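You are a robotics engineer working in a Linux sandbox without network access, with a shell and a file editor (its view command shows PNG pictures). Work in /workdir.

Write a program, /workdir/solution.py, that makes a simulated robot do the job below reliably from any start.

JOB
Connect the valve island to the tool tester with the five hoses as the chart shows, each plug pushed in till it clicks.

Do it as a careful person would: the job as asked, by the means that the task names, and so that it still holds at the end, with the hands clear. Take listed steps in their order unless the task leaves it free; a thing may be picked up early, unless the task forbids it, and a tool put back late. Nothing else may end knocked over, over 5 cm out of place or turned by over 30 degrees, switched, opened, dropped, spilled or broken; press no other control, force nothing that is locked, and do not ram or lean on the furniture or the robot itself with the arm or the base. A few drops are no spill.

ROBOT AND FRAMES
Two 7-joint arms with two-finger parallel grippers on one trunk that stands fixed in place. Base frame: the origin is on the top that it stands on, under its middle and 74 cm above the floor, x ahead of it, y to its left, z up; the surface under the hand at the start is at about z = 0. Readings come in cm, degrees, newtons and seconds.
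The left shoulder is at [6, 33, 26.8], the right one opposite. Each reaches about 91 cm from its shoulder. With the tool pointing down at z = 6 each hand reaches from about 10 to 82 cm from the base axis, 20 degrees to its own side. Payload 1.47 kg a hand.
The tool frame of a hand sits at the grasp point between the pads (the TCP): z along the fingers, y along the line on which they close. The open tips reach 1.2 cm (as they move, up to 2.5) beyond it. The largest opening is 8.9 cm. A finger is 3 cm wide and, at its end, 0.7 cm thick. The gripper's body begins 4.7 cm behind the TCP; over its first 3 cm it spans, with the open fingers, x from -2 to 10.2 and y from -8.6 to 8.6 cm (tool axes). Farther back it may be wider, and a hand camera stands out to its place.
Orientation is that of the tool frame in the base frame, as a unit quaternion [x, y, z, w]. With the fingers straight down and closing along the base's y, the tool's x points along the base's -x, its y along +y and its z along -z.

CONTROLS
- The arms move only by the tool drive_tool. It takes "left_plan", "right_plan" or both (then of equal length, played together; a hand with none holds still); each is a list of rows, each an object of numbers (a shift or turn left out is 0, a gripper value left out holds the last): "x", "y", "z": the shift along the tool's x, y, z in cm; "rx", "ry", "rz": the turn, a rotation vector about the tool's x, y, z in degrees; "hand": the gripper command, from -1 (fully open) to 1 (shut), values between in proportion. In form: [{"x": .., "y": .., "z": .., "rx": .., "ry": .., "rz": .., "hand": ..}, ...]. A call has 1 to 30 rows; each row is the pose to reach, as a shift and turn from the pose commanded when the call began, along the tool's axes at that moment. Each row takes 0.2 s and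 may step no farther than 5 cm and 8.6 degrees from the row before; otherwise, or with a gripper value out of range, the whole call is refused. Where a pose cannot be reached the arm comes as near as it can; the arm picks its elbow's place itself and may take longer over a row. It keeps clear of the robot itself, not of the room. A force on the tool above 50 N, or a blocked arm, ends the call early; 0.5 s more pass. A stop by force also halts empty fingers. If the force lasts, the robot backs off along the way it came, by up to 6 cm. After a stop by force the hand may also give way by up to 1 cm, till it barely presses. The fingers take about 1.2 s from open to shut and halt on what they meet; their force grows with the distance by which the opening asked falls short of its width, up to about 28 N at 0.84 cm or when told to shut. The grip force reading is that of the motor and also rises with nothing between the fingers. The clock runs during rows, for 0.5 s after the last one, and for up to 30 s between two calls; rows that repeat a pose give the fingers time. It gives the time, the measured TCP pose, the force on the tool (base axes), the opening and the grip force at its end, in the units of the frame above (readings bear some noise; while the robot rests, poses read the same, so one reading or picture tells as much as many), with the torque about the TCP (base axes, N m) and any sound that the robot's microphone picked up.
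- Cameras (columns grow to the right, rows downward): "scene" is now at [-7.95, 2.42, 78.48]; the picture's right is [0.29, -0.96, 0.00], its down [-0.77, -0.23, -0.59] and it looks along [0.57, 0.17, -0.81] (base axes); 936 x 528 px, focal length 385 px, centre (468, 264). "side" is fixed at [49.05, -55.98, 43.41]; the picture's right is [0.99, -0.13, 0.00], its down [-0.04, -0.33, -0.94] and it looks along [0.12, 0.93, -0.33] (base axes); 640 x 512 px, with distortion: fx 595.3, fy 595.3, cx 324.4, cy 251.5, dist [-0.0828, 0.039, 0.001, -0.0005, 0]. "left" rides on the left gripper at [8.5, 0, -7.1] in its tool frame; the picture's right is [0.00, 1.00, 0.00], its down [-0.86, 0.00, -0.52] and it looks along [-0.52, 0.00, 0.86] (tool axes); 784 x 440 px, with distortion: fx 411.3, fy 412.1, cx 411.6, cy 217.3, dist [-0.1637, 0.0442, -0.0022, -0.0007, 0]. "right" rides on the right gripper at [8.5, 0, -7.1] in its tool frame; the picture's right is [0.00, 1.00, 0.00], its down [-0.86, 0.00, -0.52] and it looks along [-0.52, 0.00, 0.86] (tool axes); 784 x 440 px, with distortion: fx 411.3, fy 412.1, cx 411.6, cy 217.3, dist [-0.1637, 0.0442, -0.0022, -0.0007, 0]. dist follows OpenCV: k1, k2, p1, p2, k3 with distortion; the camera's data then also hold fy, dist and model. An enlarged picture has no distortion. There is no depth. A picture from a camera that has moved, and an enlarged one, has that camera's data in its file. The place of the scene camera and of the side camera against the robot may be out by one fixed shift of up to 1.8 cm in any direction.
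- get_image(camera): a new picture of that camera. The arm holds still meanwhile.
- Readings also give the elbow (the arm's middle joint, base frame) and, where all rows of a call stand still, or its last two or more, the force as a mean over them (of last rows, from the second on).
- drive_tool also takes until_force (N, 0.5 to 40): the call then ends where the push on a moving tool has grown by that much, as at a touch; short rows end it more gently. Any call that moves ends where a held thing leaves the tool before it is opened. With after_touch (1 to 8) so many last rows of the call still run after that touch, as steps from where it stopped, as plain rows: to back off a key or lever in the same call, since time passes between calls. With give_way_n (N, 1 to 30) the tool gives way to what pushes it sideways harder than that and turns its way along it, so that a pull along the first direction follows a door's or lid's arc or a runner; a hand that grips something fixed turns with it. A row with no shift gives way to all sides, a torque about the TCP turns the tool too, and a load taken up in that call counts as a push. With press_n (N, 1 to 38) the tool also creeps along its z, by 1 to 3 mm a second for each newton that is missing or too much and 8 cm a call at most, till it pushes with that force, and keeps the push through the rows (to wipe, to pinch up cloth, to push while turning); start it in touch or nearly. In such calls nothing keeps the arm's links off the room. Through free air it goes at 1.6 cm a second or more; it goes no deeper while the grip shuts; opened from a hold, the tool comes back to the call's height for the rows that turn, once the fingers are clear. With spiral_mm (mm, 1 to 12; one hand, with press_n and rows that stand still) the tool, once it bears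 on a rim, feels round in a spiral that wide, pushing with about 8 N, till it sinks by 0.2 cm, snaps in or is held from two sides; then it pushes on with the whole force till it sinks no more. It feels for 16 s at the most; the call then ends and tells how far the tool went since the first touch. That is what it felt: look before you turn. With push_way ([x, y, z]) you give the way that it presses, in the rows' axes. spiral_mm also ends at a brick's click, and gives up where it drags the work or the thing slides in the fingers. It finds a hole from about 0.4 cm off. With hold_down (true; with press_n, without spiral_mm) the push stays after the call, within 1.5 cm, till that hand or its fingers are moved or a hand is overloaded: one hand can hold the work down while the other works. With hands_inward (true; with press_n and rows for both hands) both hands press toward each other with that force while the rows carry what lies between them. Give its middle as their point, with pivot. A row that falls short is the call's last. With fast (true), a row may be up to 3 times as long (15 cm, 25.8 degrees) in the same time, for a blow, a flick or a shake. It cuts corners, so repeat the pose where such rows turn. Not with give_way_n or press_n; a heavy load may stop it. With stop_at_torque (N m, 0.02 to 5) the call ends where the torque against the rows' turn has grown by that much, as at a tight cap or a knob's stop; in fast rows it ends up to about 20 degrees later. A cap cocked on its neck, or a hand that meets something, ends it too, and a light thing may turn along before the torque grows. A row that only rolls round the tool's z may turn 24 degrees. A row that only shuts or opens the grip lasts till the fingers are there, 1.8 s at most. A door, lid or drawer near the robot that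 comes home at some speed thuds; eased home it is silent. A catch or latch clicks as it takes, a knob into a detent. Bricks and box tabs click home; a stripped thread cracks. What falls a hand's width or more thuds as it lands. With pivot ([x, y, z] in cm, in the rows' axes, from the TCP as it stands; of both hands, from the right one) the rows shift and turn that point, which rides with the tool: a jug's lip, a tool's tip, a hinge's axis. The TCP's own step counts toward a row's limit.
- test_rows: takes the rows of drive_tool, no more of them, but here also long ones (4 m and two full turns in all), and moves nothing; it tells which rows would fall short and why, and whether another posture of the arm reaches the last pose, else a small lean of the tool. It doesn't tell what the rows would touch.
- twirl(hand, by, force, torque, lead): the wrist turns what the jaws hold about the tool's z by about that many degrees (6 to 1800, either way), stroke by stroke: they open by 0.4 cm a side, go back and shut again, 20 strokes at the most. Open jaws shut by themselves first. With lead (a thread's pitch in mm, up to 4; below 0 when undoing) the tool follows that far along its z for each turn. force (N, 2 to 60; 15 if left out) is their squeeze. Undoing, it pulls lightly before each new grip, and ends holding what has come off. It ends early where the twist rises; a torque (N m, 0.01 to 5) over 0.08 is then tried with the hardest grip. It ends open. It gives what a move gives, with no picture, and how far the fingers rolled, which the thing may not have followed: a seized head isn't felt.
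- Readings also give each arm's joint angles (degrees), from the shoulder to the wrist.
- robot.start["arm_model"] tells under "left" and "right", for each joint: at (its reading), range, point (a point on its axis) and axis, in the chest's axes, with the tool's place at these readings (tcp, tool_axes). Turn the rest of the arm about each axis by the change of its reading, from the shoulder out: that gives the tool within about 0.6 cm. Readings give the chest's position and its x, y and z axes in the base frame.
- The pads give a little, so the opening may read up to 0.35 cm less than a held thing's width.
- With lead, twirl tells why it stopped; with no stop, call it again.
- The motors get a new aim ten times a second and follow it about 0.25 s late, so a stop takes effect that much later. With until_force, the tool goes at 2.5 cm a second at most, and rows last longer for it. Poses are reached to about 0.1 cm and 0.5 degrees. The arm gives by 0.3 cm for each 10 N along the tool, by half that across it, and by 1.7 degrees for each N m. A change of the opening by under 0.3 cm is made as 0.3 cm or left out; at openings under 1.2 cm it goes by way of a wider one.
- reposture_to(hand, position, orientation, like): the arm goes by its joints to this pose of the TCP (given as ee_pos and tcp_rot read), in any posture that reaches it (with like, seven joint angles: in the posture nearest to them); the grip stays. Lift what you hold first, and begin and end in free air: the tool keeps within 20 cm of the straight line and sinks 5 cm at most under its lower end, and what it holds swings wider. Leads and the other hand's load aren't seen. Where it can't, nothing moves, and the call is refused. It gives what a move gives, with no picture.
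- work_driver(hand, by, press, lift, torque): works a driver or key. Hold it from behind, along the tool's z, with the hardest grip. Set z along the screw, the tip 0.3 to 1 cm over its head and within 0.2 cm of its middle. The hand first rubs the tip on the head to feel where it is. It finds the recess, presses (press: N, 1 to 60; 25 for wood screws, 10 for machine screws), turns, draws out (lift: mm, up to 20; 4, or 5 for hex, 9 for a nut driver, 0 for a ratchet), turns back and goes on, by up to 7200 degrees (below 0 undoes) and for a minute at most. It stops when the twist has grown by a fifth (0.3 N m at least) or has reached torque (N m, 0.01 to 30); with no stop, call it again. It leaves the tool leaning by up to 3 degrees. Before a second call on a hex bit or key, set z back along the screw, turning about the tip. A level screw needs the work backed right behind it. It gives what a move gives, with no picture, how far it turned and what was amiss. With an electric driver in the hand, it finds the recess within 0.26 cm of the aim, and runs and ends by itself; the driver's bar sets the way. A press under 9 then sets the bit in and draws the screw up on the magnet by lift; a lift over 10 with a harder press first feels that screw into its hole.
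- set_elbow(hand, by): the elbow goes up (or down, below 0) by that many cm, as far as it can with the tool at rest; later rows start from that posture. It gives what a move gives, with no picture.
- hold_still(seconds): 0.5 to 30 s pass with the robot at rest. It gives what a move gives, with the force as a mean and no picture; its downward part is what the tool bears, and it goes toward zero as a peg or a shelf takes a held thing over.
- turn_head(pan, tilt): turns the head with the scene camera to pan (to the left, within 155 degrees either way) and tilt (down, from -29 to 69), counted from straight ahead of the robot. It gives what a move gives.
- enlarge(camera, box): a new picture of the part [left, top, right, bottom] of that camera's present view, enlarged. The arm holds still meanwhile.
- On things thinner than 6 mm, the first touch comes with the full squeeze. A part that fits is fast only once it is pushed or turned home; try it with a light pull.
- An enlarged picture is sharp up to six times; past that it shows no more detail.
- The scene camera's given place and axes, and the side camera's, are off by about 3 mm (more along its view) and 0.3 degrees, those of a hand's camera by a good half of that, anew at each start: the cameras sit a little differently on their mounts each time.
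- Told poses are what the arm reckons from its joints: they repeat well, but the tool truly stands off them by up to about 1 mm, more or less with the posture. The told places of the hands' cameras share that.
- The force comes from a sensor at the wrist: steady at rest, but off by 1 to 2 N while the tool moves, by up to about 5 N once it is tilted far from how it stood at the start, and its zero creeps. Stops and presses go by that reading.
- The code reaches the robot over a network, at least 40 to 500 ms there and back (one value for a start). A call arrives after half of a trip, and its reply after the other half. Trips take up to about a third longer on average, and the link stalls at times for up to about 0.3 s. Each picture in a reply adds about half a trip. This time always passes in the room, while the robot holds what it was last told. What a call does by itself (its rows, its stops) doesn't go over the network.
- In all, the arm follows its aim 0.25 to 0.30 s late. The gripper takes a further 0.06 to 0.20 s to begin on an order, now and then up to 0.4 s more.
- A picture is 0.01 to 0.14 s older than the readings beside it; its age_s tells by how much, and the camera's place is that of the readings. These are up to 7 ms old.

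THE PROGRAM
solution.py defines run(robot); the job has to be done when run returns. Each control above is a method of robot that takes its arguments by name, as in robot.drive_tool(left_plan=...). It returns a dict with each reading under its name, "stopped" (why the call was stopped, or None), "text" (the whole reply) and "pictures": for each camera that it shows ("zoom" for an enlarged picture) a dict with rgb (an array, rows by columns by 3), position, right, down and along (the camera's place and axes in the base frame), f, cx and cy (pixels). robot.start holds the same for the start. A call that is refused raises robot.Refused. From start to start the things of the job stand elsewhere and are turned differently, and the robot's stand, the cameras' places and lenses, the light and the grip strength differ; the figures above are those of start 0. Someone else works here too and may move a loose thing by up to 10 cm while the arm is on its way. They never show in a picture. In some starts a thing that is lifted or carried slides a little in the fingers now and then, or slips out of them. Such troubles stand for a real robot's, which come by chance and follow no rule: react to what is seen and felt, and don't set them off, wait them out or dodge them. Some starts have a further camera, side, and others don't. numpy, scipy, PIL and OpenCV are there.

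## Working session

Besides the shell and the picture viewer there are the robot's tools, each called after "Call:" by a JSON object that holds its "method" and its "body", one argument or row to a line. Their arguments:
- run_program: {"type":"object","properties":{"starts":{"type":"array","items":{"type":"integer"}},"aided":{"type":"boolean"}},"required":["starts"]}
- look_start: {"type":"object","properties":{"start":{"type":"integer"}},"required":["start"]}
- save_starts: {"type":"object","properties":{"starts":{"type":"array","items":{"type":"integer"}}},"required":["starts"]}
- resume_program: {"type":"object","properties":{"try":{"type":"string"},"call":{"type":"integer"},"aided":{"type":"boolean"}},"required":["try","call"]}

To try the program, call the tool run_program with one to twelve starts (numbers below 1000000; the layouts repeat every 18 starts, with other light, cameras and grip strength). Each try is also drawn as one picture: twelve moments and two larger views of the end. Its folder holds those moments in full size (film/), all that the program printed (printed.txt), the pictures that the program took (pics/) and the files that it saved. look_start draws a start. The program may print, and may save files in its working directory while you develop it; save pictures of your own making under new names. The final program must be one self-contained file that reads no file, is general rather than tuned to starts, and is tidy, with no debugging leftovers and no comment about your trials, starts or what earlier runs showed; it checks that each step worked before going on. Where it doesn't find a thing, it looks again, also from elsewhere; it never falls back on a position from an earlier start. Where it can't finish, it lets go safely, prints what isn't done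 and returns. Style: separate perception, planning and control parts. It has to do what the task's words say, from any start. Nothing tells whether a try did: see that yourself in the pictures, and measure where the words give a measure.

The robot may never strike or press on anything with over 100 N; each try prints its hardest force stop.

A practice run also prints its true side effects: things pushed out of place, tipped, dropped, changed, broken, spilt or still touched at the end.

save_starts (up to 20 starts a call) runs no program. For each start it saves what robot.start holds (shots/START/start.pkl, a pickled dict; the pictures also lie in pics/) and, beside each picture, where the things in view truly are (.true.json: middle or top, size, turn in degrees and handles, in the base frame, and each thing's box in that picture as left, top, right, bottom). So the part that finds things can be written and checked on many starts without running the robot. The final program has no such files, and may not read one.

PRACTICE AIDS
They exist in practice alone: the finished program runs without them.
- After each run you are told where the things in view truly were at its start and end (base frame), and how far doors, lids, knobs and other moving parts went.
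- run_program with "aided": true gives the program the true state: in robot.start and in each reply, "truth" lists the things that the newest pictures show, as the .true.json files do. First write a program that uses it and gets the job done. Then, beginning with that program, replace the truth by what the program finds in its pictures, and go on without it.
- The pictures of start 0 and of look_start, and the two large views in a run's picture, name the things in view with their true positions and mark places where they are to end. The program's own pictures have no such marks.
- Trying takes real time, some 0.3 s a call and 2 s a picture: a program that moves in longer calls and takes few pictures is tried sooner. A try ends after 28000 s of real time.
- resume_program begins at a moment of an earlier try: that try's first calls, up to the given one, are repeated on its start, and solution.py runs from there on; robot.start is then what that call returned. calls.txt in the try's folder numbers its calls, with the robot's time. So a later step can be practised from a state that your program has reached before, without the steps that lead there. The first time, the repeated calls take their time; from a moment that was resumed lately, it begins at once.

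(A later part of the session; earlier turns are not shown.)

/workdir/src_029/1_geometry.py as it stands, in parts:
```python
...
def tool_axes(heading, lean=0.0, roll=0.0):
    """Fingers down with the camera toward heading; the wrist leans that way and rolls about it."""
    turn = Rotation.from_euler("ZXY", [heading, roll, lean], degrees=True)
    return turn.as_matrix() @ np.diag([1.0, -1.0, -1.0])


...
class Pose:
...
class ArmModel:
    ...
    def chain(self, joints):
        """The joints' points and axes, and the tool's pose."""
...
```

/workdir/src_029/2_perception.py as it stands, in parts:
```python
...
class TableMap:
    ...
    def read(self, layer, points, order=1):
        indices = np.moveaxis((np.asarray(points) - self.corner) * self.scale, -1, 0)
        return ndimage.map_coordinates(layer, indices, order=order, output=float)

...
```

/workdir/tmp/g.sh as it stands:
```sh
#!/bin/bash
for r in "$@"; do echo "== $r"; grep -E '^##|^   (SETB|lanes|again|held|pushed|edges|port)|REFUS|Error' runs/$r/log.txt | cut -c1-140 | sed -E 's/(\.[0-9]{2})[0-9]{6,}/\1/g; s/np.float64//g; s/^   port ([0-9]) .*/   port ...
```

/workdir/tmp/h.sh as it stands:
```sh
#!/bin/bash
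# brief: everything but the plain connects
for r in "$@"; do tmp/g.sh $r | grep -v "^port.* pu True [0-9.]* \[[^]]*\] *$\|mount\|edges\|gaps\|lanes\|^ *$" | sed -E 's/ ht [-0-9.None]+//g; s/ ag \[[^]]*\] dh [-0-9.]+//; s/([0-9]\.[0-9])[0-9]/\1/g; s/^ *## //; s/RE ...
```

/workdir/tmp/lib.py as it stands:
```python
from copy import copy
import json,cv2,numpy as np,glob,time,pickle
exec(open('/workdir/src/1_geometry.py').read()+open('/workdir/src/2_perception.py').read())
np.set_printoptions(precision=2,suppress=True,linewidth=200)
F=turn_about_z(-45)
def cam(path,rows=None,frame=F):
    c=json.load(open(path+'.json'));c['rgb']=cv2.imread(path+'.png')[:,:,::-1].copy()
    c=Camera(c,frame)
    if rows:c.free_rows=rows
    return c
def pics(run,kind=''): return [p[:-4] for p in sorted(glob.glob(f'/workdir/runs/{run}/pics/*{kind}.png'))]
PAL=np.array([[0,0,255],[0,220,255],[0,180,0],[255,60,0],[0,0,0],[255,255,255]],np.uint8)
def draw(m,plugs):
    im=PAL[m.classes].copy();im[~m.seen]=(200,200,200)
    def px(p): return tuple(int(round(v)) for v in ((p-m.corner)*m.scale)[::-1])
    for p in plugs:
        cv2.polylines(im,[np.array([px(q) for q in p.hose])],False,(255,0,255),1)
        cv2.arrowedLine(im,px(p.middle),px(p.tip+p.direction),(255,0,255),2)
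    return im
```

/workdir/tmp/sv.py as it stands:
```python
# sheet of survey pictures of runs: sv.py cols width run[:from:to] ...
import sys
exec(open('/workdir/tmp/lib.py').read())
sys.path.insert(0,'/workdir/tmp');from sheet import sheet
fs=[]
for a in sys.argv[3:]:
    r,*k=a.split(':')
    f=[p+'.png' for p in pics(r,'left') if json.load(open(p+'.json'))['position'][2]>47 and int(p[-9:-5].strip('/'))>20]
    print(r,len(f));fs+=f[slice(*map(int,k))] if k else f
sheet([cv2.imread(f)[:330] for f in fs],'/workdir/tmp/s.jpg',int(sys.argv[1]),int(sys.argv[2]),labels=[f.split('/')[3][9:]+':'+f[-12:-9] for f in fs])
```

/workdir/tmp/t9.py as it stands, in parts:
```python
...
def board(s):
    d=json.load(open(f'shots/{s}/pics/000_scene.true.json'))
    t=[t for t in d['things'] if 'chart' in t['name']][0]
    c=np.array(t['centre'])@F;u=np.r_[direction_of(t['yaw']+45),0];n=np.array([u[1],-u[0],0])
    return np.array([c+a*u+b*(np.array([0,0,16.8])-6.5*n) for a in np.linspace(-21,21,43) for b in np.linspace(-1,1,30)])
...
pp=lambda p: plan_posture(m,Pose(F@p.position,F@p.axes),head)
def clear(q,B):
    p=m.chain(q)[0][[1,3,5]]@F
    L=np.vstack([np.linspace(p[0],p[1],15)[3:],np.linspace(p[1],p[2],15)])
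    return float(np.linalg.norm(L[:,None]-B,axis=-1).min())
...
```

Call:
{"method": "run_program", "body": {
  "starts": [112,122,156,154,108,117]
}}

```text
start 112: the program ran to its end; ended at 671 s after 545 calls; force stops 0; side effects: none; picture: runs/032_start112/film.png
truly, at the start (base frame, cm): blue hose middle [56.3, 27.0, 0.4]; blue hose plug middle [40.7, 10.3, 0.7], turned 137.0 degrees; blue hose plug middle [71.9, 43.6, 0.7], turned 137.0 degrees; green hose middle [42.9, 27.4, 0.4]; green hose plug middle [28.4, 9.7, 0.7], turned -40.0 degrees; green hose plug middle [57.6, 44.9, 0.7], turned 140.0 degrees; red hose middle [59.6, 17.9, 0.4]; red hose plug middle [42.9, 2.3, 0.7], turned 133.0 degrees; red hose plug middle [76.4, 33.4, 0.7], turned 133.0 degrees; yellow hose middle [56.0, 34.3, 0.4]; yellow hose plug middle [39.5, 18.6, 0.7], turned -47.0 degrees; yellow hose plug middle [72.7, 49.9, 0.7], turned -47.0 degrees; black hose middle [55.7, 19.3, 0.4]; black hose plug middle [39.0, 3.8, 0.7], turned -47.0 degrees; black hose plug middle [72.7, 34.6, 0.7], turned 132.0 degrees; air line chart middle [30.2, 50.3, 16.8], turned 54.0 degrees
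truly, at the end (base frame, cm): blue hose middle [53.3, 27.6, 2.9]; blue hose plug middle [36.2, 25.1, 4.2], turned -137.0 degrees; blue hose plug middle [55.0, 43.9, 4.2], turned -124.0 degrees; green hose middle [54.4, 27.2, 3.2]; green hose plug middle [38.7, 27.6, 4.2], turned -131.0 degrees; green hose plug middle [52.4, 41.3, 4.2], turned -54.0 degrees; red hose middle [58.2, 32.8, 2.3]; red hose plug middle [41.3, 30.1, 4.2], turned -124.0 degrees; red hose plug middle [60.1, 48.9, 4.2], turned -133.0 degrees; yellow hose middle [60.2, 34.4, 3.2]; yellow hose plug middle [43.9, 32.7, 4.1], turned -150.0 degrees; yellow hose plug middle [62.6, 51.5, 4.1], turned 48.0 degrees; black hose middle [59.4, 31.9, 2.3]; black hose plug middle [46.4, 35.2, 4.1], turned 60.0 degrees; black hose plug middle [57.5, 46.4, 4.1], turned 57.0 degrees; air line chart middle [30.2, 50.3, 16.8], turned 54.0 degrees
All five hoses are connected as the chart shows.

start 122: the program ran to its end; ended at 612 s after 511 calls; force stops 0; side effects: none; picture: runs/032_start122/film.png
truly, at the start (base frame, cm): blue hose middle [56.0, 27.0, 0.4]; blue hose plug middle [39.7, 11.1, 0.7], turned 134.0 degrees; blue hose plug middle [72.5, 42.9, 0.7], turned 134.0 degrees; green hose middle [49.0, 27.8, 0.4]; green hose plug middle [34.0, 10.5, 0.7], turned -41.0 degrees; green hose plug middle [64.0, 45.0, 0.7], turned 139.0 degrees; red hose middle [64.6, 21.1, 0.4]; red hose plug middle [49.0, 4.3, 0.7], turned 137.0 degrees; red hose plug middle [80.2, 37.7, 0.7], turned 137.0 degrees; yellow hose middle [44.1, 31.0, 0.4]; yellow hose plug middle [29.0, 13.9, 0.7], turned -42.0 degrees; yellow hose plug middle [59.4, 48.0, 0.7], turned -42.0 degrees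; black hose middle [56.1, 18.3, 0.4]; black hose plug middle [41.1, 1.1, 0.7], turned -41.0 degrees; black hose plug middle [71.4, 35.3, 0.7], turned 139.0 degrees; air line chart middle [31.3, 53.8, 16.8], turned 50.0 degrees
truly, at the end (base frame, cm): blue hose middle [53.3, 27.7, 2.7]; blue hose plug middle [36.2, 25.1, 4.2], turned -128.0 degrees; blue hose plug middle [55.0, 43.9, 4.2], turned 31.0 degrees; green hose middle [53.0, 25.7, 2.8]; green hose plug middle [38.8, 27.6, 4.1], turned 55.0 degrees; green hose plug middle [52.4, 41.3, 4.1], turned 61.0 degrees; red hose middle [58.2, 32.8, 2.3]; red hose plug middle [41.3, 30.1, 4.2], turned -127.0 degrees; red hose plug middle [60.1, 49.0, 4.2], turned -131.0 degrees; yellow hose middle [60.3, 34.4, 3.4]; yellow hose plug middle [43.8, 32.7, 4.1], turned -151.0 degrees; yellow hose plug middle [62.6, 51.5, 4.1], turned 50.0 degrees; black hose middle [59.4, 31.9, 2.4]; black hose plug middle [46.4, 35.2, 4.1], turned 54.0 degrees; black hose plug middle [57.6, 46.4, 4.1], turned 67.0 degrees; air line chart middle [31.3, 53.8, 16.8], turned 50.0 degrees
All five hoses are connected as the chart shows.

start 156: the program ran to its end; ended at 949 s after 614 calls; force stops 0; side effects: none; picture: runs/032_start156/film.png
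truly, at the start (base frame, cm): blue hose middle [53.7, 25.4, 0.4]; blue hose plug middle [37.8, 9.0, 0.7], turned 136.0 degrees; blue hose plug middle [69.7, 41.7, 0.7], turned 136.0 degrees; green hose middle [42.2, 26.1, 0.5]; green hose plug middle [25.4, 10.8, 0.7], turned -56.0 degrees; green hose plug middle [55.6, 44.3, 0.8], turned -9.0 degrees; red hose middle [62.7, 18.6, 0.4]; red hose plug middle [46.1, 2.9, 0.7], turned 133.0 degrees; red hose plug middle [79.4, 34.2, 0.7], turned 133.0 degrees; yellow hose middle [53.4, 36.6, 0.4]; yellow hose plug middle [35.9, 22.3, 0.7], turned 135.0 degrees; yellow hose plug middle [73.0, 48.2, 0.7], turned 117.0 degrees; black hose middle [59.0, 25.6, 0.4]; black hose plug middle [43.4, 8.9, 0.7], turned -43.0 degrees; black hose plug middle [74.7, 42.2, 0.7], turned 137.0 degrees; air line chart middle [30.1, 57.3, 16.8], turned 62.0 degrees
truly, at the end (base frame, cm): blue hose middle [53.2, 27.7, 2.8]; blue hose plug middle [36.2, 25.1, 4.2], turned -133.0 degrees; blue hose plug middle [55.0, 43.9, 4.2], turned -109.0 degrees; green hose middle [53.0, 25.7, 3.0]; green hose plug middle [38.7, 27.6, 4.1], turned 54.0 degrees; green hose plug middle [52.4, 41.3, 4.2], turned 59.0 degrees; red hose middle [58.2, 32.8, 2.3]; red hose plug middle [41.3, 30.2, 4.2], turned -125.0 degrees; red hose plug middle [60.1, 48.9, 4.2], turned -131.0 degrees; yellow hose middle [60.2, 34.4, 3.5]; yellow hose plug middle [43.8, 32.7, 4.1], turned -156.0 degrees; yellow hose plug middle [62.6, 51.5, 4.2], turned 48.0 degrees; black hose middle [59.4, 31.9, 2.4]; black hose plug middle [46.4, 35.2, 4.2], turned 53.0 degrees; black hose plug middle [57.5, 46.4, 4.1], turned 110.0 degrees; air line chart middle [30.1, 57.3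, 16.8], turned 62.0 degrees
All five hoses are connected as the chart shows.

start 154: the program ran to its end; ended at 848 s after 553 calls; force stops 0; side effects: none; picture: runs/032_start154/film.png
truly, at the start (base frame, cm): blue hose middle [53.3, 23.1, 0.4]; blue hose plug middle [37.4, 6.9, 0.7], turned 139.0 degrees; blue hose plug middle [69.5, 39.0, 0.7], turned 140.0 degrees; green hose middle [50.8, 34.6, 0.4]; green hose plug middle [33.5, 19.7, 0.7], turned -49.0 degrees; green hose plug middle [68.1, 49.4, 0.7], turned 131.0 degrees; red hose middle [67.8, 22.2, 0.4]; red hose plug middle [51.5, 6.3, 0.7], turned 134.0 degrees; red hose plug middle [84.2, 38.1, 0.7], turned 134.0 degrees; yellow hose middle [53.2, 22.9, 0.6]; yellow hose plug middle [42.0, 3.0, 0.7], turned 148.0 degrees; yellow hose plug middle [64.4, 42.9, 0.7], turned 149.0 degrees; black hose middle [62.0, 26.1, 0.4]; black hose plug middle [45.0, 10.8, 0.8], turned 155.0 degrees; black hose plug middle [76.4, 43.5, 0.7], turned 145.0 degrees; air line chart middle [33.4, 50.7, 16.8], turned 41.0 degrees
truly, at the end (base frame, cm): blue hose middle [53.2, 27.7, 2.6]; blue hose plug middle [36.2, 25.1, 4.2], turned -109.0 degrees; blue hose plug middle [55.0, 43.8, 4.2], turned -136.0 degrees; green hose middle [53.0, 25.8, 2.8]; green hose plug middle [38.7, 27.6, 4.1], turned 56.0 degrees; green hose plug middle [52.4, 41.3, 4.1], turned 65.0 degrees; red hose middle [58.3, 33.0, 2.1]; red hose plug middle [41.3, 30.2, 4.2], turned -136.0 degrees; red hose plug middle [60.1, 49.0, 4.2], turned -129.0 degrees; yellow hose middle [60.1, 34.5, 2.5]; yellow hose plug middle [43.9, 32.7, 4.1], turned -150.0 degrees; yellow hose plug middle [62.6, 51.5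, 4.1], turned 49.0 degrees; black hose middle [59.3, 31.8, 2.6]; black hose plug middle [46.4, 35.2, 4.1], turned 54.0 degrees; black hose plug middle [57.5, 46.4, 4.2], turned 53.0 degrees; air line chart middle [33.4, 50.7, 16.8], turned 41.0 degrees
All five hoses are connected as the chart shows.

start 108: the program ran to its end; ended at 662 s after 545 calls; force stops 0; side effects: none; picture: runs/032_start108/film.png
truly, at the start (base frame, cm): blue hose middle [48.4, 36.0, 0.4]; blue hose plug middle [32.3, 19.8, 0.7], turned 134.0 degrees; blue hose plug middle [65.0, 51.7, 0.7], turned 130.0 degrees; green hose middle [46.1, 23.0, 0.4]; green hose plug middle [33.9, 3.7, 0.7], turned 148.0 degrees; green hose plug middle [60.5, 40.8, 0.7], turned 135.0 degrees; red hose middle [64.4, 19.7, 0.4]; red hose plug middle [47.7, 4.1, 0.7], turned 133.0 degrees; red hose plug middle [81.3, 35.1, 0.7], turned 133.0 degrees; yellow hose middle [55.3, 23.1, 0.5]; yellow hose plug middle [42.5, 4.1, 0.7], turned 143.0 degrees; yellow hose plug middle [66.7, 42.8, 0.7], turned 151.0 degrees; black hose middle [60.4, 28.0, 0.4]; black hose plug middle [41.9, 14.6, 0.7], turned -55.0 degrees; black hose plug middle [77.8, 42.6, 0.7], turned -47.0 degrees; air line chart middle [30.6, 54.4, 16.8], turned 62.0 degrees
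truly, at the end (base frame, cm): blue hose middle [52.6, 26.8, 3.4]; blue hose plug middle [36.2, 25.0, 4.1], turned 59.0 degrees; blue hose plug middle [55.0, 43.9, 4.2], turned 55.0 degrees; green hose middle [52.9, 25.7, 2.7]; green hose plug middle [38.7, 27.6, 4.1], turned 51.0 degrees; green hose plug middle [52.5, 41.3, 4.1], turned 81.0 degrees; red hose middle [58.2, 32.9, 2.1]; red hose plug middle [41.3, 30.1, 4.2], turned -116.0 degrees; red hose plug middle [60.1, 49.0, 4.2], turned -132.0 degrees; yellow hose middle [60.1, 34.5, 2.5]; yellow hose plug middle [43.9, 32.7, 4.1], turned -153.0 degrees; yellow hose plug middle [62.6, 51.5, 4.1], turned 49.0 degrees; black hose middle [59.3, 31.8, 2.5]; black hose plug middle [46.4, 35.2, 4.1], turned 56.0 degrees; black hose plug middle [57.5, 46.4, 4.2], turned 53.0 degrees; air line chart middle [30.6, 54.4, 16.8], turned 62.0 degrees
All five hoses are connected as the chart shows.

start 117: the program ran to its end; ended at 658 s after 550 calls; force stops 0; side effects: none; picture: runs/032_start117/film.png
truly, at the start (base frame, cm): blue hose middle [55.1, 19.1, 0.4]; blue hose plug middle [41.5, 0.8, 0.7], turned -40.0 degrees; blue hose plug middle [65.5, 39.0, 0.7], turned -19.0 degrees; green hose middle [51.0, 36.8, 0.4]; green hose plug middle [37.0, 19.1, 0.7], turned 148.0 degrees; green hose plug middle [66.9, 53.0, 0.7], turned 136.0 degrees; red hose middle [57.7, 11.5, 0.4]; red hose plug middle [41.5, -4.7, 0.7], turned 135.0 degrees; red hose plug middle [73.9, 27.5, 0.7], turned 135.0 degrees; yellow hose middle [44.7, 25.6, 0.5]; yellow hose plug middle [33.2, 5.8, 0.7], turned -33.0 degrees; yellow hose plug middle [56.8, 45.0, 0.8], turned -14.0 degrees; black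 hose middle [59.6, 27.5, 0.5]; black hose plug middle [41.8, 13.2, 0.7], turned 133.0 degrees; black hose plug middle [78.2, 40.6, 0.7], turned 125.0 degrees; air line chart middle [30.8, 53.6, 16.8], turned 58.0 degrees
truly, at the end (base frame, cm): blue hose middle [52.4, 26.9, 2.7]; blue hose plug middle [36.2, 25.1, 4.2], turned 47.0 degrees; blue hose plug middle [55.0, 43.9, 4.2], turned -140.0 degrees; green hose middle [53.1, 25.8, 3.3]; green hose plug middle [38.7, 27.6, 4.2], turned 50.0 degrees; green hose plug middle [52.5, 41.3, 4.2], turned 52.0 degrees; red hose middle [58.2, 32.8, 2.3]; red hose plug middle [41.3, 30.2, 4.2], turned -124.0 degrees; red hose plug middle [60.1, 49.0, 4.2], turned -129.0 degrees; yellow hose middle [60.2, 34.3, 3.2]; yellow hose plug middle [43.8, 32.7, 4.1], turned -151.0 degrees; yellow hose plug middle [62.6, 51.5, 4.2], turned 47.0 degrees; black hose middle [59.3, 31.8, 2.4]; black hose plug middle [46.4, 35.2, 4.1], turned 62.0 degrees; black hose plug middle [57.5, 46.4, 4.1], turned 54.0 degrees; air line chart middle [30.9, 54.8, 16.8], turned 56.0 degrees
All five hoses are connected as the chart shows.
```

```bash
cd /workdir && cat tmp/t17.py; python3 tmp/t17.py 032_start117; tmp/h.sh 032_start117 032_start156 032_start154 032_start112 032_start122 032_start108 | sed -E 's/pu False -?0.0 \[[^]]*\]/x/g; s/pu True [0-9.]+ \[[^]]*\]/ok/g; s/ h-?[0-9]+//g'
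```

```text
exec(open("/workdir/tmp/t9.py").read().rsplit("if __name__",1)[0])
import re
for run in sys.argv[1:]:
    B=board(int(run.split('start')[1])%18);last=None;rows=[]
    for l in open(f'runs/{run}/log.txt'):
        mm=re.search(r' q \[(.*?)\]',l)
        if not mm: continue
        q=np.array([float(v) for v in mm[1].split(',')])
        if last is not None:
            cs=[clear(last*(1-u)+q*u,B) for u in np.linspace(0,1,9)]
            rows.append((min(cs),l[:60].strip(),q,m.swivel(q)))
        last=q
    print(run)
    for r in sorted(rows,key=lambda r:r[0])[:5 if len(sys.argv)>2 else 12]: print('  %.1f'%r[0],r[1],r[2],'sw%.0f'%r[3])
032_start117
  4.3 149 199.2 follow<rise<survey p [20.08 82.36 12.84] h91 F [-0 [  4.  74. -55.  21.  39. 100.  30.] sw-128
  4.3 150 200.2 follow<rise<survey p [20.25 82.22 13.02] h91 F [-0 [  4.  74. -54.  21.  38. 100.  31.] sw-129
  4.4 152 201.9 follow<rise<let_go p [20.15 82.14 14.09] h91 F [-0 [  4.  73. -53.  22.  36. 100.  30.] sw-131
  4.4 153 202.7 follow<rise<let_go p [20.24 81.98 14.38] h91 F [-0 [  5.  72. -52.  24.  35.  99.  30.] sw51
  4.6 154 205.6 travel<survey<handle_next p [20.69 62.23 38.53] h- [  66.   42. -102.   84.   52.  100.  -72.] sw58
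  4.8 144 191.8 follow<shift<g p [20.31 82.48  7.87] h91 F [-0.42 [  7.  77. -57.  28.  42.  94.  29.] sw56
  6.2 136 182.4 travel<look_again<g p [13.48 84.48 12.5 ] h91 F [- [ 15.  69. -66.  50.  44.  90.  16.] sw60
  6.2 138 183.5 follow<take<g p [12.52 84.49 10.17] h91 F [-0.28 [ 17.  69. -66.  56.  44.  86.  14.] sw59
  6.5 139 184.7 follow<touch_down<take p [11.03 84.39  4.43] h91 F [ 19.  72. -63.  63.  45.  78.  12.] sw58
  6.6 143 190.4 follow<shift<g p [12.06 84.42  8.12] h91 F [-0.21 [ 17.  69. -63.  58.  42.  83.  14.] sw57
  8.2 6 14.0 travel<make_room<learn_bench p [20.03 50.01 44.06] h0 [  85.   38. -111.   80.   38.  111.  -59.] sw58
  9.4 17 23.8 travel<measure_ports<learn_bench p [12.06 73.67 12.8 [ 40.  62. -71.  80.  32.  86. -72.] sw58
== 032_start117;yellow [16.4 38.2] r13.9 HOIST;black [20.6 49.4] r13.0 HOIST;REF;blue [27.6 40.0] r13.1;red [32.5 36.3] r13.1;green [10.0 84.4] r2.7 roll16 shift [9.7 -2.] 0.0;4 !! a move fell short;green [13.6 53.1] r17.9;blue [19.4 42.] r-0.3 shift [0. 7.] 0.0;green [11.7 20.8] r14.7;
== 032_start156;red [30.6 44.5] r12.2;green [11.8 36.9] r13.9 HOIST;blue [20.1 42.9] r12.2;black [23.9 47.] r12.2;yellow [13.3 67.9] r21.1 shift [6.5 -2.] 0.0;yellow [13.2 50.2] r13.1;yellow [10.9 20.9] r9.9 HOIST;13 REF;black [24.9 27.4] r21.1;red [24.0 48.5] r9.1 shift [5.4 2.0] 10.0;yellow [11.4 28.8] r14.7;
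== 032_start154;red [31.7 51.4] r13.1;black [25.3 49.9] r13.0 HOIST;REF;yellow [24.7 41.8] r13.1 HOIST;blue [20.4 43.8] r15.5;green [9.8 37.7] r2.7 roll-16;blue [16.2 42.4] r-0.3 shift [0. 7.] 0.0;blue [20.6 44.9] r13.1 shift [6.8 1.4] 12.4;green [10.5 35.0] r13.9;
== 032_start112;red [29.0 42.6] r13.1;yellow [14.7 54.1] r15.4;blue [21.2 46.4] r13.1;black [25.2 41.5] r13.9;black [25.4 12.0] r13.1;red [24.5 48.4] r9.0 shift [5.3 2.1] 7.3;black [25.6 42.1] r-0.3 shift [4. -0.] 0.0;port3 ## yellow [24.7 46.9] r3.5;!! a plug didn't go in;green [11.8 39.0] r14.7;
== 032_start122;yellow [10.2 37.7] r9.9;green [14.7 45.2] r16.3;blue [20.1 45.7] r12.3;black [27.3 39.6] r12.2;red [30.9 47.6] r12.2;black [23.1 42.4] r-0.3 shift [4. -0.] 0.0;yellow [10.4 28.8] r14.7;
== 032_start108;green [19.7 33.7] r9.9 HOIST;yellow [25.4 43.3] r13.1 HOIST;red [30.9 47.2] r13.1;green [16.5 20.6] r26.6;black [21.2 50.2] r13.1;blue [9. 36.8] r2.7;yellow [25.2 44.0] r-0.3 shift [0. 3.] 0.0;blue [10.5 33.3] r12.2;
```

```bash
cd /workdir && grep -n -A42 "take green \[10" runs/032_start117/log.txt | cut -c1-190 | grep -v plugs | head -50; python3 tmp/sv.py 3 560 032_start117:3:9
```

```text
179:## take green [10.07 84.4 ] r2.7 h91 roll16 
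180-136 182.4 travel<look_again<g p [13.48 84.48 12.5 ] h91 F [-0.21  0.21 -0.5 ] w 2.35 q [15, 69, -66, 50, 44, 90, 16]
181-137 get_image look<look_again<g<take
183-   again [-0.18  0.03] dh 0.0
184-138 183.5 follow<take<g p [12.52 84.49 10.17] h91 F [-0.28  0.14 -0.4 ] w 2.35 q [17, 69, -66, 56, 44, 86, 14]
185-139 184.7 follow<touch_down<take p [11.03 84.39  4.43] h91 F [-0.49 -0.07 -0.1 ] w 2.35 q [19, 72, -63, 63, 45, 78, 12]
186-140 187.2 nudge<touch_down<take p [10.54 84.46  2.9 ] h91 F [-0.71  0.14  0.4 ] w 2.31 q  stopped in row 9 (left hand): the force on the tool changed by as much as was asked; the command
187-141 188.0 nudge<touch_down<take p [10.54 84.47  3.  ] h91 F [-0.35  0.21 -0.3 ] w 2.35 q 
188-142 189.4 nudge<close_on<take p [10.54 84.49  2.97] h91 F [-0.35  0.49  1.2 ] w 1.39 q 
189-143 190.4 follow<shift<g p [12.06 84.42  8.12] h91 F [-0.21 -0.07 -0.5 ] w 1.39 q [17, 69, -63, 58, 42, 83, 14]
190-144 191.8 follow<shift<g p [20.31 82.48  7.87] h91 F [-0.42  0.14 -0.6 ] w 1.39 q [7, 77, -57, 28, 42, 94, 29]
191-145 194.2 nudge<lay_down<shift p [20.27 82.44  3.4 ] h91 F [-0.28 -0.   -0.4 ] w 1.39 q 
192-146 195.5 nudge<grip<lay_down p [20.27 82.46  3.42] h91 F [-0.25 -0.06 -0.22] w 2.31 q 
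193-147 196.5 nudge<lay_down<shift p [20.29 82.48  4.62] h91 F [-0.42 -0.   -0.3 ] w 2.31 q 
194-148 197.7 nudge<grip<lay_down p [20.28 82.51  4.65] h91 F [-0.43  0.01 -0.22] w 4.22 q 
195-149 199.2 follow<rise<survey p [20.08 82.36 12.84] h91 F [-0.49  0.21 -0.2 ] w 2.41 q [4, 74, -55, 21, 39, 100, 30] left hand out of reach, approached as far as the arm can: row 4 (row 4
196-   SETBACK a move fell short
197-150 200.2 follow<rise<survey p [20.25 82.22 13.02] h91 F [-0.28 -0.   -0.3 ] w 2.41 q [4, 74, -54, 21, 38, 100, 31] left hand out of reach, approached as far as the arm can: row 1 (row 1
198-   SETBACK a move fell short
199-151 201.0 nudge<grip<let_go p [20.27 82.2  13.01] h91 F [-0.33  0.09 -0.42] w 2.41 q 
200-152 201.9 follow<rise<let_go p [20.15 82.14 14.09] h91 F [-0.49  0.07  0.  ] w 2.41 q [4, 73, -53, 22, 36, 100, 30] left hand out of reach, approached as far as the arm can: row 1 (row 1
201-   SETBACK a move fell short
202-153 202.7 follow<rise<let_go p [20.24 81.98 14.38] h91 F [-0.42  0.28 -0.3 ] w 2.41 q [5, 72, -52, 24, 35, 99, 30] left hand out of reach, approached as far as the arm can: row 1 (row 1:
203-   SETBACK a move fell short
204-154 205.6 travel<survey<handle_next p [20.69 62.23 38.53] h-0 F [-0.28 -0.14 -0.3 ] w 2.41 q [66, 42, -102, 84, 52, 100, -72]
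205-155 get_image look<survey<handle_next<advance
211-## take green [13.61 53.15] r17.9 h82  
212-156 208.5 travel<look_again<g p [13.6  53.2  12.45] h83 F [-0.42 -0.28 -0.2 ] w 2.41 q [92, 58, -97, 131, 61, 74, 0]
213-157 get_image look<look_again<g<take
214-   again [-0.24 -0.14] dh 2.4
215-158 210.1 follow<take<g p [13.37 53.   10.05] h84 F [-0.35 -0.21 -0.4 ] w 1.73 q [92, 58, -94, 133, 64, 71, 0]
216-159 211.3 follow<touch_down<take p [13.39 52.97  4.09] h85 F [-0.42 -0.28 -0.2 ] w 1.73 q [88, 61, -84, 134, 72, 66, -1]
217-160 213.6 nudge<touch_down<take p [13.43 53.04  2.54] h85 F [-0.49 -0.21  0.2 ] w 1.73 q  stopped in row 9 (left hand): the force on the tool changed by as much as was asked; the command
218-161 214.4 nudge<touch_down<take p [13.41 53.03  2.64] h85 F [-0.28 -0.28 -0.4 ] w 1.73 q 
219-162 215.8 nudge<close_on<take p [13.41 53.02  2.63] h85 F [-0.23 -0.3  -0.32] w 0.54 q 
220-163 216.8 follow<draw_aside<stage_one p [13.41 52.96  7.58] h85 F [-0.42 -0.   -0.9 ] w 0.54 q [90, 58, -89, 134, 66, 68, 0]
221-164 218.0 travel<glide<draw_aside p [14.33 48.03  7.48] h91 F [-0.78  0.07 -0.4 ] w 0.54 q [101, 38, -87, 140, 52, 51, 21]
032_start117 17
```

View /workdir/tmp/s.jpg

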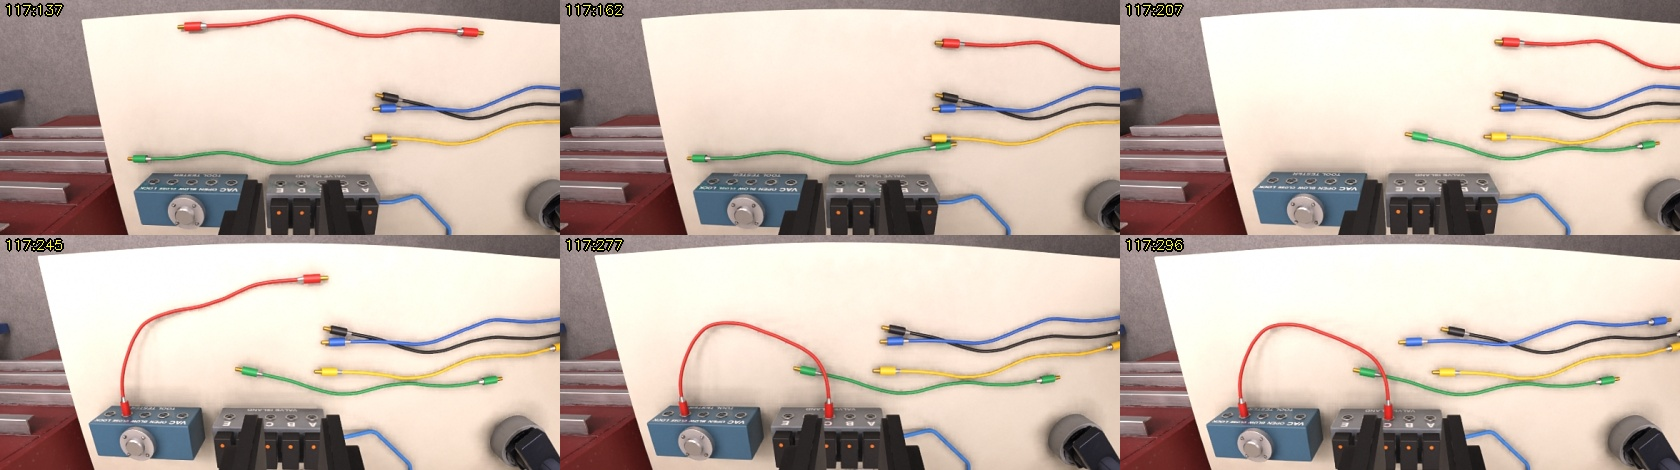

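```bash
cd /workdir && cat > tmp/t29.py <<'EOF'
exec(open("/workdir/tmp/t9.py").read().rsplit("if __name__",1)[0])
import re
for run in sys.argv[1:]:
    B=board(int(run.split('start')[1])%18);last=None;rows=[]
    for l in open(f'runs/{run}/log.txt'):
        mm=re.search(r' q \[(.*?)\]',l)
        if not mm: continue
        q=np.array([float(v) for v in mm[1].split(',')])
        if last is not None: rows.append((min(clear(last*(1-u)+q*u,B) for u in np.linspace(0,1,5)),q[3],' '.join(l.split()[2:7])[:44]))
        last=q
    a=min(rows);b=min(rows[8:],key=lambda r:r[1])
    print(run[4:],'L%d'%(int(run.split('start')[1])%18),'clear %.1f e%d %s | elbow %d c%.1f %s'%(a[0],a[1],a[2],b[1],b[0],b[2]))
EOF
python3 tmp/t29.py $(cd runs; ls -d 026* 028* 032*)
```

```text
start36 L0 clear 8.1 e80 travel<make_room<learn_bench p [20. 49.99 43 | elbow 66 c9.9 travel<search_ports<learn_bench p [19.06 68.
start37 L1 clear 7.1 e104 follow<insert<connect p [11.22 80.05 6.1 | elbow 67 c11.6 travel<search_ports<learn_bench p [19.05 67.
start39 L3 clear 17.0 e80 travel<make_room<learn_bench p [20.05 50. 44 | elbow 67 c18.6 travel<search_ports<learn_bench p [19.01 68.
start40 L4 clear 5.9 e80 travel<make_room<learn_bench p [19.98 50. 44 | elbow 67 c7.0 travel<search_ports<learn_bench p [19.07 68.
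start41 L5 clear 8.7 e80 travel<make_room<learn_bench p [20.01 50.01  | elbow 67 c10.6 travel<search_ports<learn_bench p [19.05 68.
start42 L6 clear 8.8 e80 travel<make_room<learn_bench p [20.07 49.99  | elbow 67 c11.0 travel<search_ports<learn_bench p [19.04 67.
start44 L8 clear 4.2 e80 travel<make_room<learn_bench p [20.05 50.01  | elbow 67 c5.2 travel<search_ports<learn_bench p [19.08 68.
start45 L9 clear 8.0 e80 travel<make_room<learn_bench p [20.03 49.98  | elbow 67 c9.7 travel<search_ports<learn_bench p [19.03 67.
start47 L11 clear 9.6 e80 travel<make_room<learn_bench p [19.97 49.96  | elbow 67 c11.9 travel<search_ports<learn_bench p [19.06 68.
start48 L12 clear 10.1 e80 travel<make_room<learn_bench p [19.96 49.94  | elbow 67 c12.2 travel<search_ports<learn_bench p [19.11 68.
start49 L13 clear 12.0 e80 travel<make_room<learn_bench p [20. 49.96 44 | elbow 67 c12.6 travel<search_ports<learn_bench p [19.04 67.
start50 L14 clear 9.8 e80 travel<make_room<learn_bench p [19.98 50.01  | elbow 67 c11.3 travel<search_ports<learn_bench p [19.04 68.
start52 L16 clear 17.4 e80 travel<make_room<learn_bench p [20.02 49.91  | elbow 65 c18.9 travel<measure_ports<learn_bench p [11.89 78
start55 L1 clear 10.2 e80 travel<make_room<learn_bench p [20.06 50. 43 | elbow 67 c11.6 travel<search_ports<learn_bench p [19.09 67.
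start56 L2 clear 6.9 e79 travel<make_room<learn_bench p [20.03 49.95  | elbow 67 c8.0 travel<search_ports<learn_bench p [19.06 67.
start57 L3 clear 17.4 e80 travel<make_room<learn_bench p [19.98 49.99  | elbow 67 c18.6 travel<search_ports<learn_bench p [19.04 67.
start108 L0 clear 8.0 e80 travel<make_room<learn_bench p [20. 49.99 43 | elbow 67 c9.9 travel<search_ports<learn_bench p [19. 67.97
start112 L4 clear 5.4 e80 travel<make_room<learn_bench p [19.99 49.93  | elbow 67 c7.0 travel<search_ports<learn_bench p [19.06 68.
start117 L9 clear 4.3 e21 follow<rise<survey p [20.08 82.36 12.84] | elbow 21 c4.3 follow<rise<survey p [20.08 82.36 12.84]
start122 L14 clear 9.7 e80 travel<make_room<learn_bench p [19.98 50. 44 | elbow 67 c11.3 travel<search_ports<learn_bench p [19.06 67.
start154 L10 clear 9.7 e80 travel<make_room<learn_bench p [19.95 49.97  | elbow 67 c11.1 travel<search_ports<learn_bench p [19.1 67.9
start156 L12 clear 10.5 e80 travel<make_room<learn_bench p [19.98 49.97  | elbow 67 c12.2 travel<search_ports<learn_bench p [19.01 67.
```

```bash
cd /workdir && cat tmp/t9.py | head -40; grep -m8 " q \[" runs/026_start44/log.txt | cut -c1-170; grep -h "chart middle" runs/026_start44/*.txt | grep -o "air line chart.*" 
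```

```text
exec(open('/workdir/tmp/t10.py').read().split("if __name__")[0]); exec(open('/workdir/src/3_planning.py').read())
def board(s):
    d=json.load(open(f'shots/{s}/pics/000_scene.true.json'))
    t=[t for t in d['things'] if 'chart' in t['name']][0]
    c=np.array(t['centre'])@F;u=np.r_[direction_of(t['yaw']+45),0];n=np.array([u[1],-u[0],0])
    return np.array([c+a*u+b*(np.array([0,0,16.8])-6.5*n) for a in np.linspace(-21,21,43) for b in np.linspace(-1,1,30)])
st=pickle.load(open('shots/2/start.pkl','rb'));m=ArmModel(st['arm_model']['left'],np.array(st['chest position']))
head=np.array(st['pictures']['scene']['position'])
pp=lambda p: plan_posture(m,Pose(F@p.position,F@p.axes),head)
def clear(q,B):
    p=m.chain(q)[0][[1,3,5]]@F
    L=np.vstack([np.linspace(p[0],p[1],15)[3:],np.linspace(p[1],p[2],15)])
    return float(np.linalg.norm(L[:,None]-B,axis=-1).min())
if __name__=='__main__':
  B=board(8)
  for first,lane,spot,reach,h in ((38.3,10.4,(11,31),14,True),(43.3,27.7,(28,40),12,True),(43.3,10.4,(11,45),20,False),(38.3,10.4,(11,45),25,False)):
    g=Grasp(Plug(0,np.array(spot),np.array([0,-1.])), np.array(spot,float), np.array([0,-1.]), reach, 1.7, 90,hoisted=h)
    last=(g.pose.backed(5).position,pp(g.pose.backed(5)));print(first,lane,spot)
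    for p in waypoints(g.pose.backed(5),staging_path(bench(first),g,lane,np.array([27.6,-19])),7,25):
        q=pp(p);p=p.position
        if q is None: print(p,None);continue
        P=np.array([m.chain(last[1]*(1-u)+q*u)[2].position@F-(last[0]*(1-u)+p*u) for u in np.linspace(0,1,11)])
        print('  ',p,q.round(0),'sw %.0f'%m.swivel(q),abs(P).max(0),'%.1f'%clear(q,B));last=(p,q)
1 1.0 make_room<learn_bench<advance p [-7.5  63.63 31.36] h-135 F [-0.07 -0.21 -0.1 ] w 8.88 q [-32, -19, 4, 122, 1, 77, 151]
2 3.6 make_room<learn_bench<advance p [-7.5  63.63 31.37] h-135 F [-0.14 -0.14 -0.1 ] w 8.88 q [-32, -19, 4, 122, 1, 77, 151]
3 5.5 make_room<learn_bench<advance p [-7.47 63.62 31.37] h-135 F [-0.14 -0.14 -0.1 ] w 8.88 q [-32, -19, 4, 122, 1, 77, 151]
4 7.3 make_room<learn_bench<advance p [-7.47 63.62 31.37] h-135 F [ 0.   -0.14  0.  ] w 8.88 q [-32, -19, 4, 122, 1, 77, 151]
5 8.9 follow<rise<make_room p [-7.57 63.6  46.04] h-135 F [ 0.28 -0.28 -0.2 ] w 8.88 q [-32, -13, 4, 92, 1, 101, 151]
6 13.8 travel<make_room<learn_bench p [20.05 50.01 44.03] h-0 F [-0.07 -0.07  0.1 ] w 8.88 q [85, 39, -111, 80, 39, 111, -59]
7 15.4 travel<search_ports<learn_bench p [12.31 51.98 18.59] h0 F [ 0.14 -0.14  0.5 ] w 8.88 q [94, 55, -102, 124, 43, 83, -73]
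9 16.8 travel<search_ports<learn_bench p [18.04 52.04 17.3 ] h-0 F [-0.14 -0.42  0.1 ] w 8.88 q [77, 56, -82, 97, 30, 95, -59]
```

```bash
cd /workdir && cat > tmp/t30.py <<'EOF'
exec(open("/workdir/tmp/t9.py").read().rsplit("if __name__",1)[0])
import re
for run in ('026_start44','032_start112','028_start56'):
    B=board(int(run.split('start')[1])%18);Q=[np.array([float(v) for v in x.split(',')]) for x in re.findall(r' q \[(.*?)\]',open(f'runs/{run}/log.txt').read())]
    print(run,'start %.1f'%clear(Q[0],B),[round(clear(Q[4]*(1-u)+Q[5]*u,B),1) for u in np.linspace(0,1,11)],[round(clear(q,B),1) for q in Q[5:22]])
    for p in ((20,50,44),(20,40,44),(14,40,46),(25,35,44),(22,45,36),(20,30,44)):
        q=pp(Pose(np.array(p,float),tool_axes(0.)))
        if q is None: print(p,None);continue
        T=np.array([m.chain(Q[4]*(1-u)+q*u)[2].position@F for u in np.linspace(0,1,11)]);line=np.linspace(T[0],T[-1],11)
        print('  ',p,q.round(),[round(clear(Q[4]*(1-u)+q*u,B),1) for u in np.linspace(0,1,11)],'zmin %.0f dev %.0f'%(T[:,2].min(),np.linalg.norm(T-line,axis=1).max()))
    print(B[[0,29,-30,-1]])
EOF
python3 tmp/t30.py; ls runs/026_start44
```

```text
026_start44 start 7.3 [6.6, 6.1, 5.4, 4.7, 4.3, 4.2, 4.5, 5.2, 5.9, 6.7, 7.6] [7.6, 9.2, 8.1, 6.3, 5.2, 5.2, 4.9, 9.2, 8.9, 8.1, 9.1, 6.5, 6.6, 7.4, 9.1, 9.1, 9.0]
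   (20, 50, 44) [  84.   42. -113.   80.   41.  113.  -61.] [6.6, 6.0, 5.4, 4.6, 4.2, 4.1, 4.5, 5.2, 5.9, 6.8, 7.7] zmin 34 dev 14
   (20, 40, 44) [ 107.   43. -122.   89.   38.  112.  -52.] [6.6, 6.0, 5.3, 4.6, 4.3, 4.6, 5.2, 6.0, 6.9, 8.0, 9.0] zmin 32 dev 16
   (14, 40, 46) [ 116.   43. -133.   94.   33.  114.  -56.] [6.6, 6.0, 5.3, 4.6, 4.4, 4.7, 5.4, 6.3, 7.2, 8.3, 9.3] zmin 31 dev 17
   (25, 35, 44) [ 106.   42. -114.   81.   41.  113.  -41.] [6.6, 6.0, 5.3, 4.7, 4.4, 4.6, 5.2, 6.0, 6.9, 7.9, 8.9] zmin 34 dev 16
   (22, 45, 36) [ 100.   48. -115.   98.   44.  102.  -59.] [6.6, 6.0, 5.2, 4.4, 4.1, 4.4, 5.1, 5.9, 6.9, 7.9, 9.0] zmin 26 dev 16
   (20, 30, 44) [ 131.   39. -125.   93.   33.  109.  -34.] [6.6, 6.0, 5.4, 4.8, 4.7, 5.1, 5.8, 6.7, 7.6, 8.6, 9.5] zmin 31 dev 17
[[ -4.16  34.04   0.  ]
 [-17.15  33.59  33.6 ]
 [ -5.62  76.01   0.  ]
 [-18.61  75.56  33.6 ]]
032_start112 start 8.9 [8.4, 7.9, 7.3, 6.5, 5.8, 5.4, 5.6, 6.3, 7.2, 8.2, 9.3] [9.3, 11.0, 9.9, 8.2, 7.0, 6.9, 6.7, 10.9, 10.7, 9.7, 9.7, 9.0, 10.9, 11.0, 11.0, 11.0, 10.5]
   (20, 50, 44) [  84.   42. -113.   80.   41.  113.  -61.] [8.4, 7.9, 7.3, 6.4, 5.7, 5.3, 5.5, 6.2, 7.2, 8.3, 9.4] zmin 33 dev 16
   (20, 40, 44) [ 107.   43. -122.   89.   38.  112.  -52.] [8.4, 7.9, 7.2, 6.3, 5.7, 5.6, 6.2, 7.2, 8.2, 9.4, 10.6] zmin 31 dev 18
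   (14, 40, 46) [ 116.   43. -133.   94.   33.  114.  -56.] [8.4, 7.9, 7.2, 6.3, 5.7, 5.7, 6.4, 7.4, 8.6, 9.8, 10.9] zmin 30 dev 19
   (25, 35, 44) [ 106.   42. -114.   81.   41.  113.  -41.] [8.4, 7.9, 7.2, 6.4, 5.8, 5.6, 6.2, 7.2, 8.2, 9.4, 10.5] zmin 33 dev 18
   (22, 45, 36) [ 100.   48. -115.   98.   44.  102.  -59.] [8.4, 7.8, 7.1, 6.1, 5.4, 5.3, 6.0, 7.1, 8.2, 9.4, 10.7] zmin 25 dev 17
   (20, 30, 44) [ 131.   39. -125.   93.   33.  109.  -34.] [8.4, 7.9, 7.3, 6.5, 6.0, 6.1, 6.9, 7.9, 9.0, 10.1, 11.0] zmin 31 dev 19
[[ -4.51  37.2    0.  ]
 [-17.35  35.16  33.6 ]
 [-11.08  78.68   0.  ]
 [-23.92  76.65  33.6 ]]
028_start56 start 11.5 [10.6, 9.9, 9.0, 8.2, 7.4, 6.9, 7.0, 7.5, 8.2, 9.2, 10.2] [10.2, 11.7, 10.8, 9.1, 8.0, 9.0, 8.7, 11.2, 11.4, 11.3, 11.3, 10.7, 11.6, 11.5, 10.7, 11.0, 11.6]
   (20, 50, 44) [  84.   42. -113.   80.   41.  113.  -61.] [10.6, 9.8, 9.0, 8.1, 7.3, 6.8, 6.9, 7.5, 8.3, 9.3, 10.3] zmin 34 dev 15
   (20, 40, 44) [ 107.   43. -122.   89.   38.  112.  -52.] [10.6, 9.8, 8.9, 8.0, 7.3, 7.1, 7.5, 8.2, 9.2, 10.3, 11.4] zmin 32 dev 17
   (14, 40, 46) [ 116.   43. -133.   94.   33.  114.  -56.] [10.6, 9.8, 8.9, 8.0, 7.2, 7.1, 7.6, 8.4, 9.5, 10.6, 11.7] zmin 31 dev 19
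   (25, 35, 44) [ 106.   42. -114.   81.   41.  113.  -41.] [10.6, 9.8, 8.9, 8.1, 7.3, 7.1, 7.5, 8.2, 9.2, 10.3, 11.4] zmin 34 dev 17
   (22, 45, 36) [ 100.   48. -115.   98.   44.  102.  -59.] [10.6, 9.8, 8.8, 7.9, 7.1, 6.9, 7.4, 8.2, 9.2, 10.4, 11.6] zmin 25 dev 16
   (20, 30, 44) [ 131.   39. -125.   93.   33.  109.  -34.] [10.6, 9.9, 8.9, 8.1, 7.4, 7.4, 7.9, 8.8, 9.8, 10.9, 11.8] zmin 31 dev 18
[[ -5.8   35.99   0.  ]
 [-18.8   35.99  33.6 ]
 [ -5.8   77.99   0.  ]
 [-18.8   77.99  33.6 ]]
calls.txt
film
film.png
log.txt
pics
printed.txt
solution.py
```

```bash
cd /workdir && cat > tmp/t30.py <<'EOF'
exec(open("/workdir/tmp/t9.py").read().rsplit("if __name__",1)[0])
import re
seen={}
for r in sorted(glob.glob('runs/0[23]*_start*/log.txt')):
    s=open(r).read()
    if 'rise<make_room' in s: seen[int(r.split('start')[1].split('/')[0])%18]=s
goal=pp(Pose(np.array([20,50,44.]),tool_axes(0.)))
for L,s in sorted(seen.items()):
    B=board(L);Q=[np.array([float(v) for v in x.split(',')]) for x in re.findall(r' q \[(.*?)\]',s)];q0=Q[4]
    def way(*qs):
        P=[a*(1-u)+b*u for a,b in zip(qs,qs[1:]) for u in np.linspace(0,1,11)];T=np.array([m.chain(q)[2].position@F for q in P])
        dev=max(np.linalg.norm(T[i:i+11]-np.linspace(T[i],T[i+10],11),axis=1).max() for i in range(0,len(T),11))
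        return '%.1f z%.0f d%.0f'%(min(clear(q,B) for q in P),T[:,2].min(),dev)
    o=[]
    for turn in (50,75):
        q=q0.copy();q[2]-=turn;q[6]-=turn;o.append(way(q0,q,goal)+' '+str((m.chain(q)[2].position@F).round()))
    print(L,q0.astype(int),'%.1f'%clear(q0,B),way(q0,goal),'|',' | '.join(o))
EOF
python3 tmp/t30.py
```

```text
0 [-75 -15  45  88  11 102 151] 10.9 7.8 z33 d16 | 7.8 z36 d20 [-37.  61.  50.] | 7.9 z38 d25 [-51.  49.  50.]
1 [-55 -18  15  96   4 101 140] 13.4 10.0 z33 d16 | 10.2 z37 d21 [-46.  53.  45.] | 10.3 z38 d26 [-56.  40.  41.]
2 [-47 -30  20 103  10 104 154] 10.6 6.8 z34 d15 | 6.7 z37 d19 [-34.  54.  47.] | 6.8 z38 d22 [-47.  46.  43.]
3 [-55 -36  18 107  11 107 143] 21.2 17.3 z35 d16 | 17.0 z37 d21 [-36.  48.  47.] | 17.1 z38 d25 [-46.  39.  42.]
4 [-61 -17  21  94   6 101 140] 8.4 5.3 z33 d16 | 5.3 z37 d21 [-45.  54.  46.] | 5.4 z39 d26 [-56.  40.  43.]
5 [-54  -8  25  86   3 101 151] 11.3 8.5 z32 d15 | 8.5 z37 d18 [-42.  62.  46.] | 8.7 z39 d23 [-55.  49.  45.]
6 [-75  -9  47  84   6 101 153] 11.6 8.6 z32 d16 | 8.5 z35 d19 [-39.  63.  49.] | 8.7 z38 d24 [-53.  51.  48.]
7 [-54 -38  23 106  15 108 149] 13.2 8.4 z35 d15 | 8.5 z38 d20 [-32.  49.  50.] | 8.6 z39 d24 [-44.  42.  45.]
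8 [-32 -13   4  92   1 101 151] 6.6 4.1 z34 d14 | 4.1 z38 d17 [-42.  60.  43.] | 4.2 z39 d22 [-55.  47.  40.]
9 [-61 -21  30  95  11 102 150] 11.3 8.0 z34 d15 | 8.0 z37 d19 [-37.  57.  49.] | 8.1 z39 d24 [-50.  46.  46.]
10 [-60 -19  30  94  10 102 150] 12.4 9.6 z33 d15 | 9.4 z37 d19 [-37.  58.  48.] | 9.4 z38 d24 [-51.  47.  46.]
11 [-57 -20  25  96   8 102 148] 11.6 9.4 z33 d15 | 9.1 z37 d19 [-39.  57.  47.] | 9.0 z38 d24 [-52.  45.  44.]
12 [-51 -24  14 101   6 102 143] 13.8 10.4 z34 d15 | 10.3 z37 d20 [-42.  53.  44.] | 10.4 z38 d25 [-52.  41.  40.]
13 [-52 -40  20 108  13 109 148] 16.5 11.6 z35 d15 | 11.5 z38 d20 [-32.  48.  48.] | 11.6 z39 d24 [-43.  41.  43.]
14 [-52 -26  23 100  10 103 151] 13.0 9.7 z34 d15 | 9.5 z37 d19 [-36.  55.  48.] | 9.5 z38 d23 [-49.  46.  44.]
15 [-54  -9  26  87   4 101 152] 16.5 13.9 z32 d15 | 13.8 z37 d18 [-41.  62.  46.] | 13.9 z39 d23 [-54.  50.  45.]
16 [-53 -13  18  91   4 101 146] 18.5 17.3 z33 d15 | 16.9 z37 d19 [-44.  58.  46.] | 16.8 z39 d25 [-56.  44.  43.]
17 [-51 -18  25  94   8 102 154] 21.6 19.6 z33 d15 | 19.3 z37 d18 [-36.  59.  47.] | 19.3 z39 d22 [-50.  49.  44.]
```

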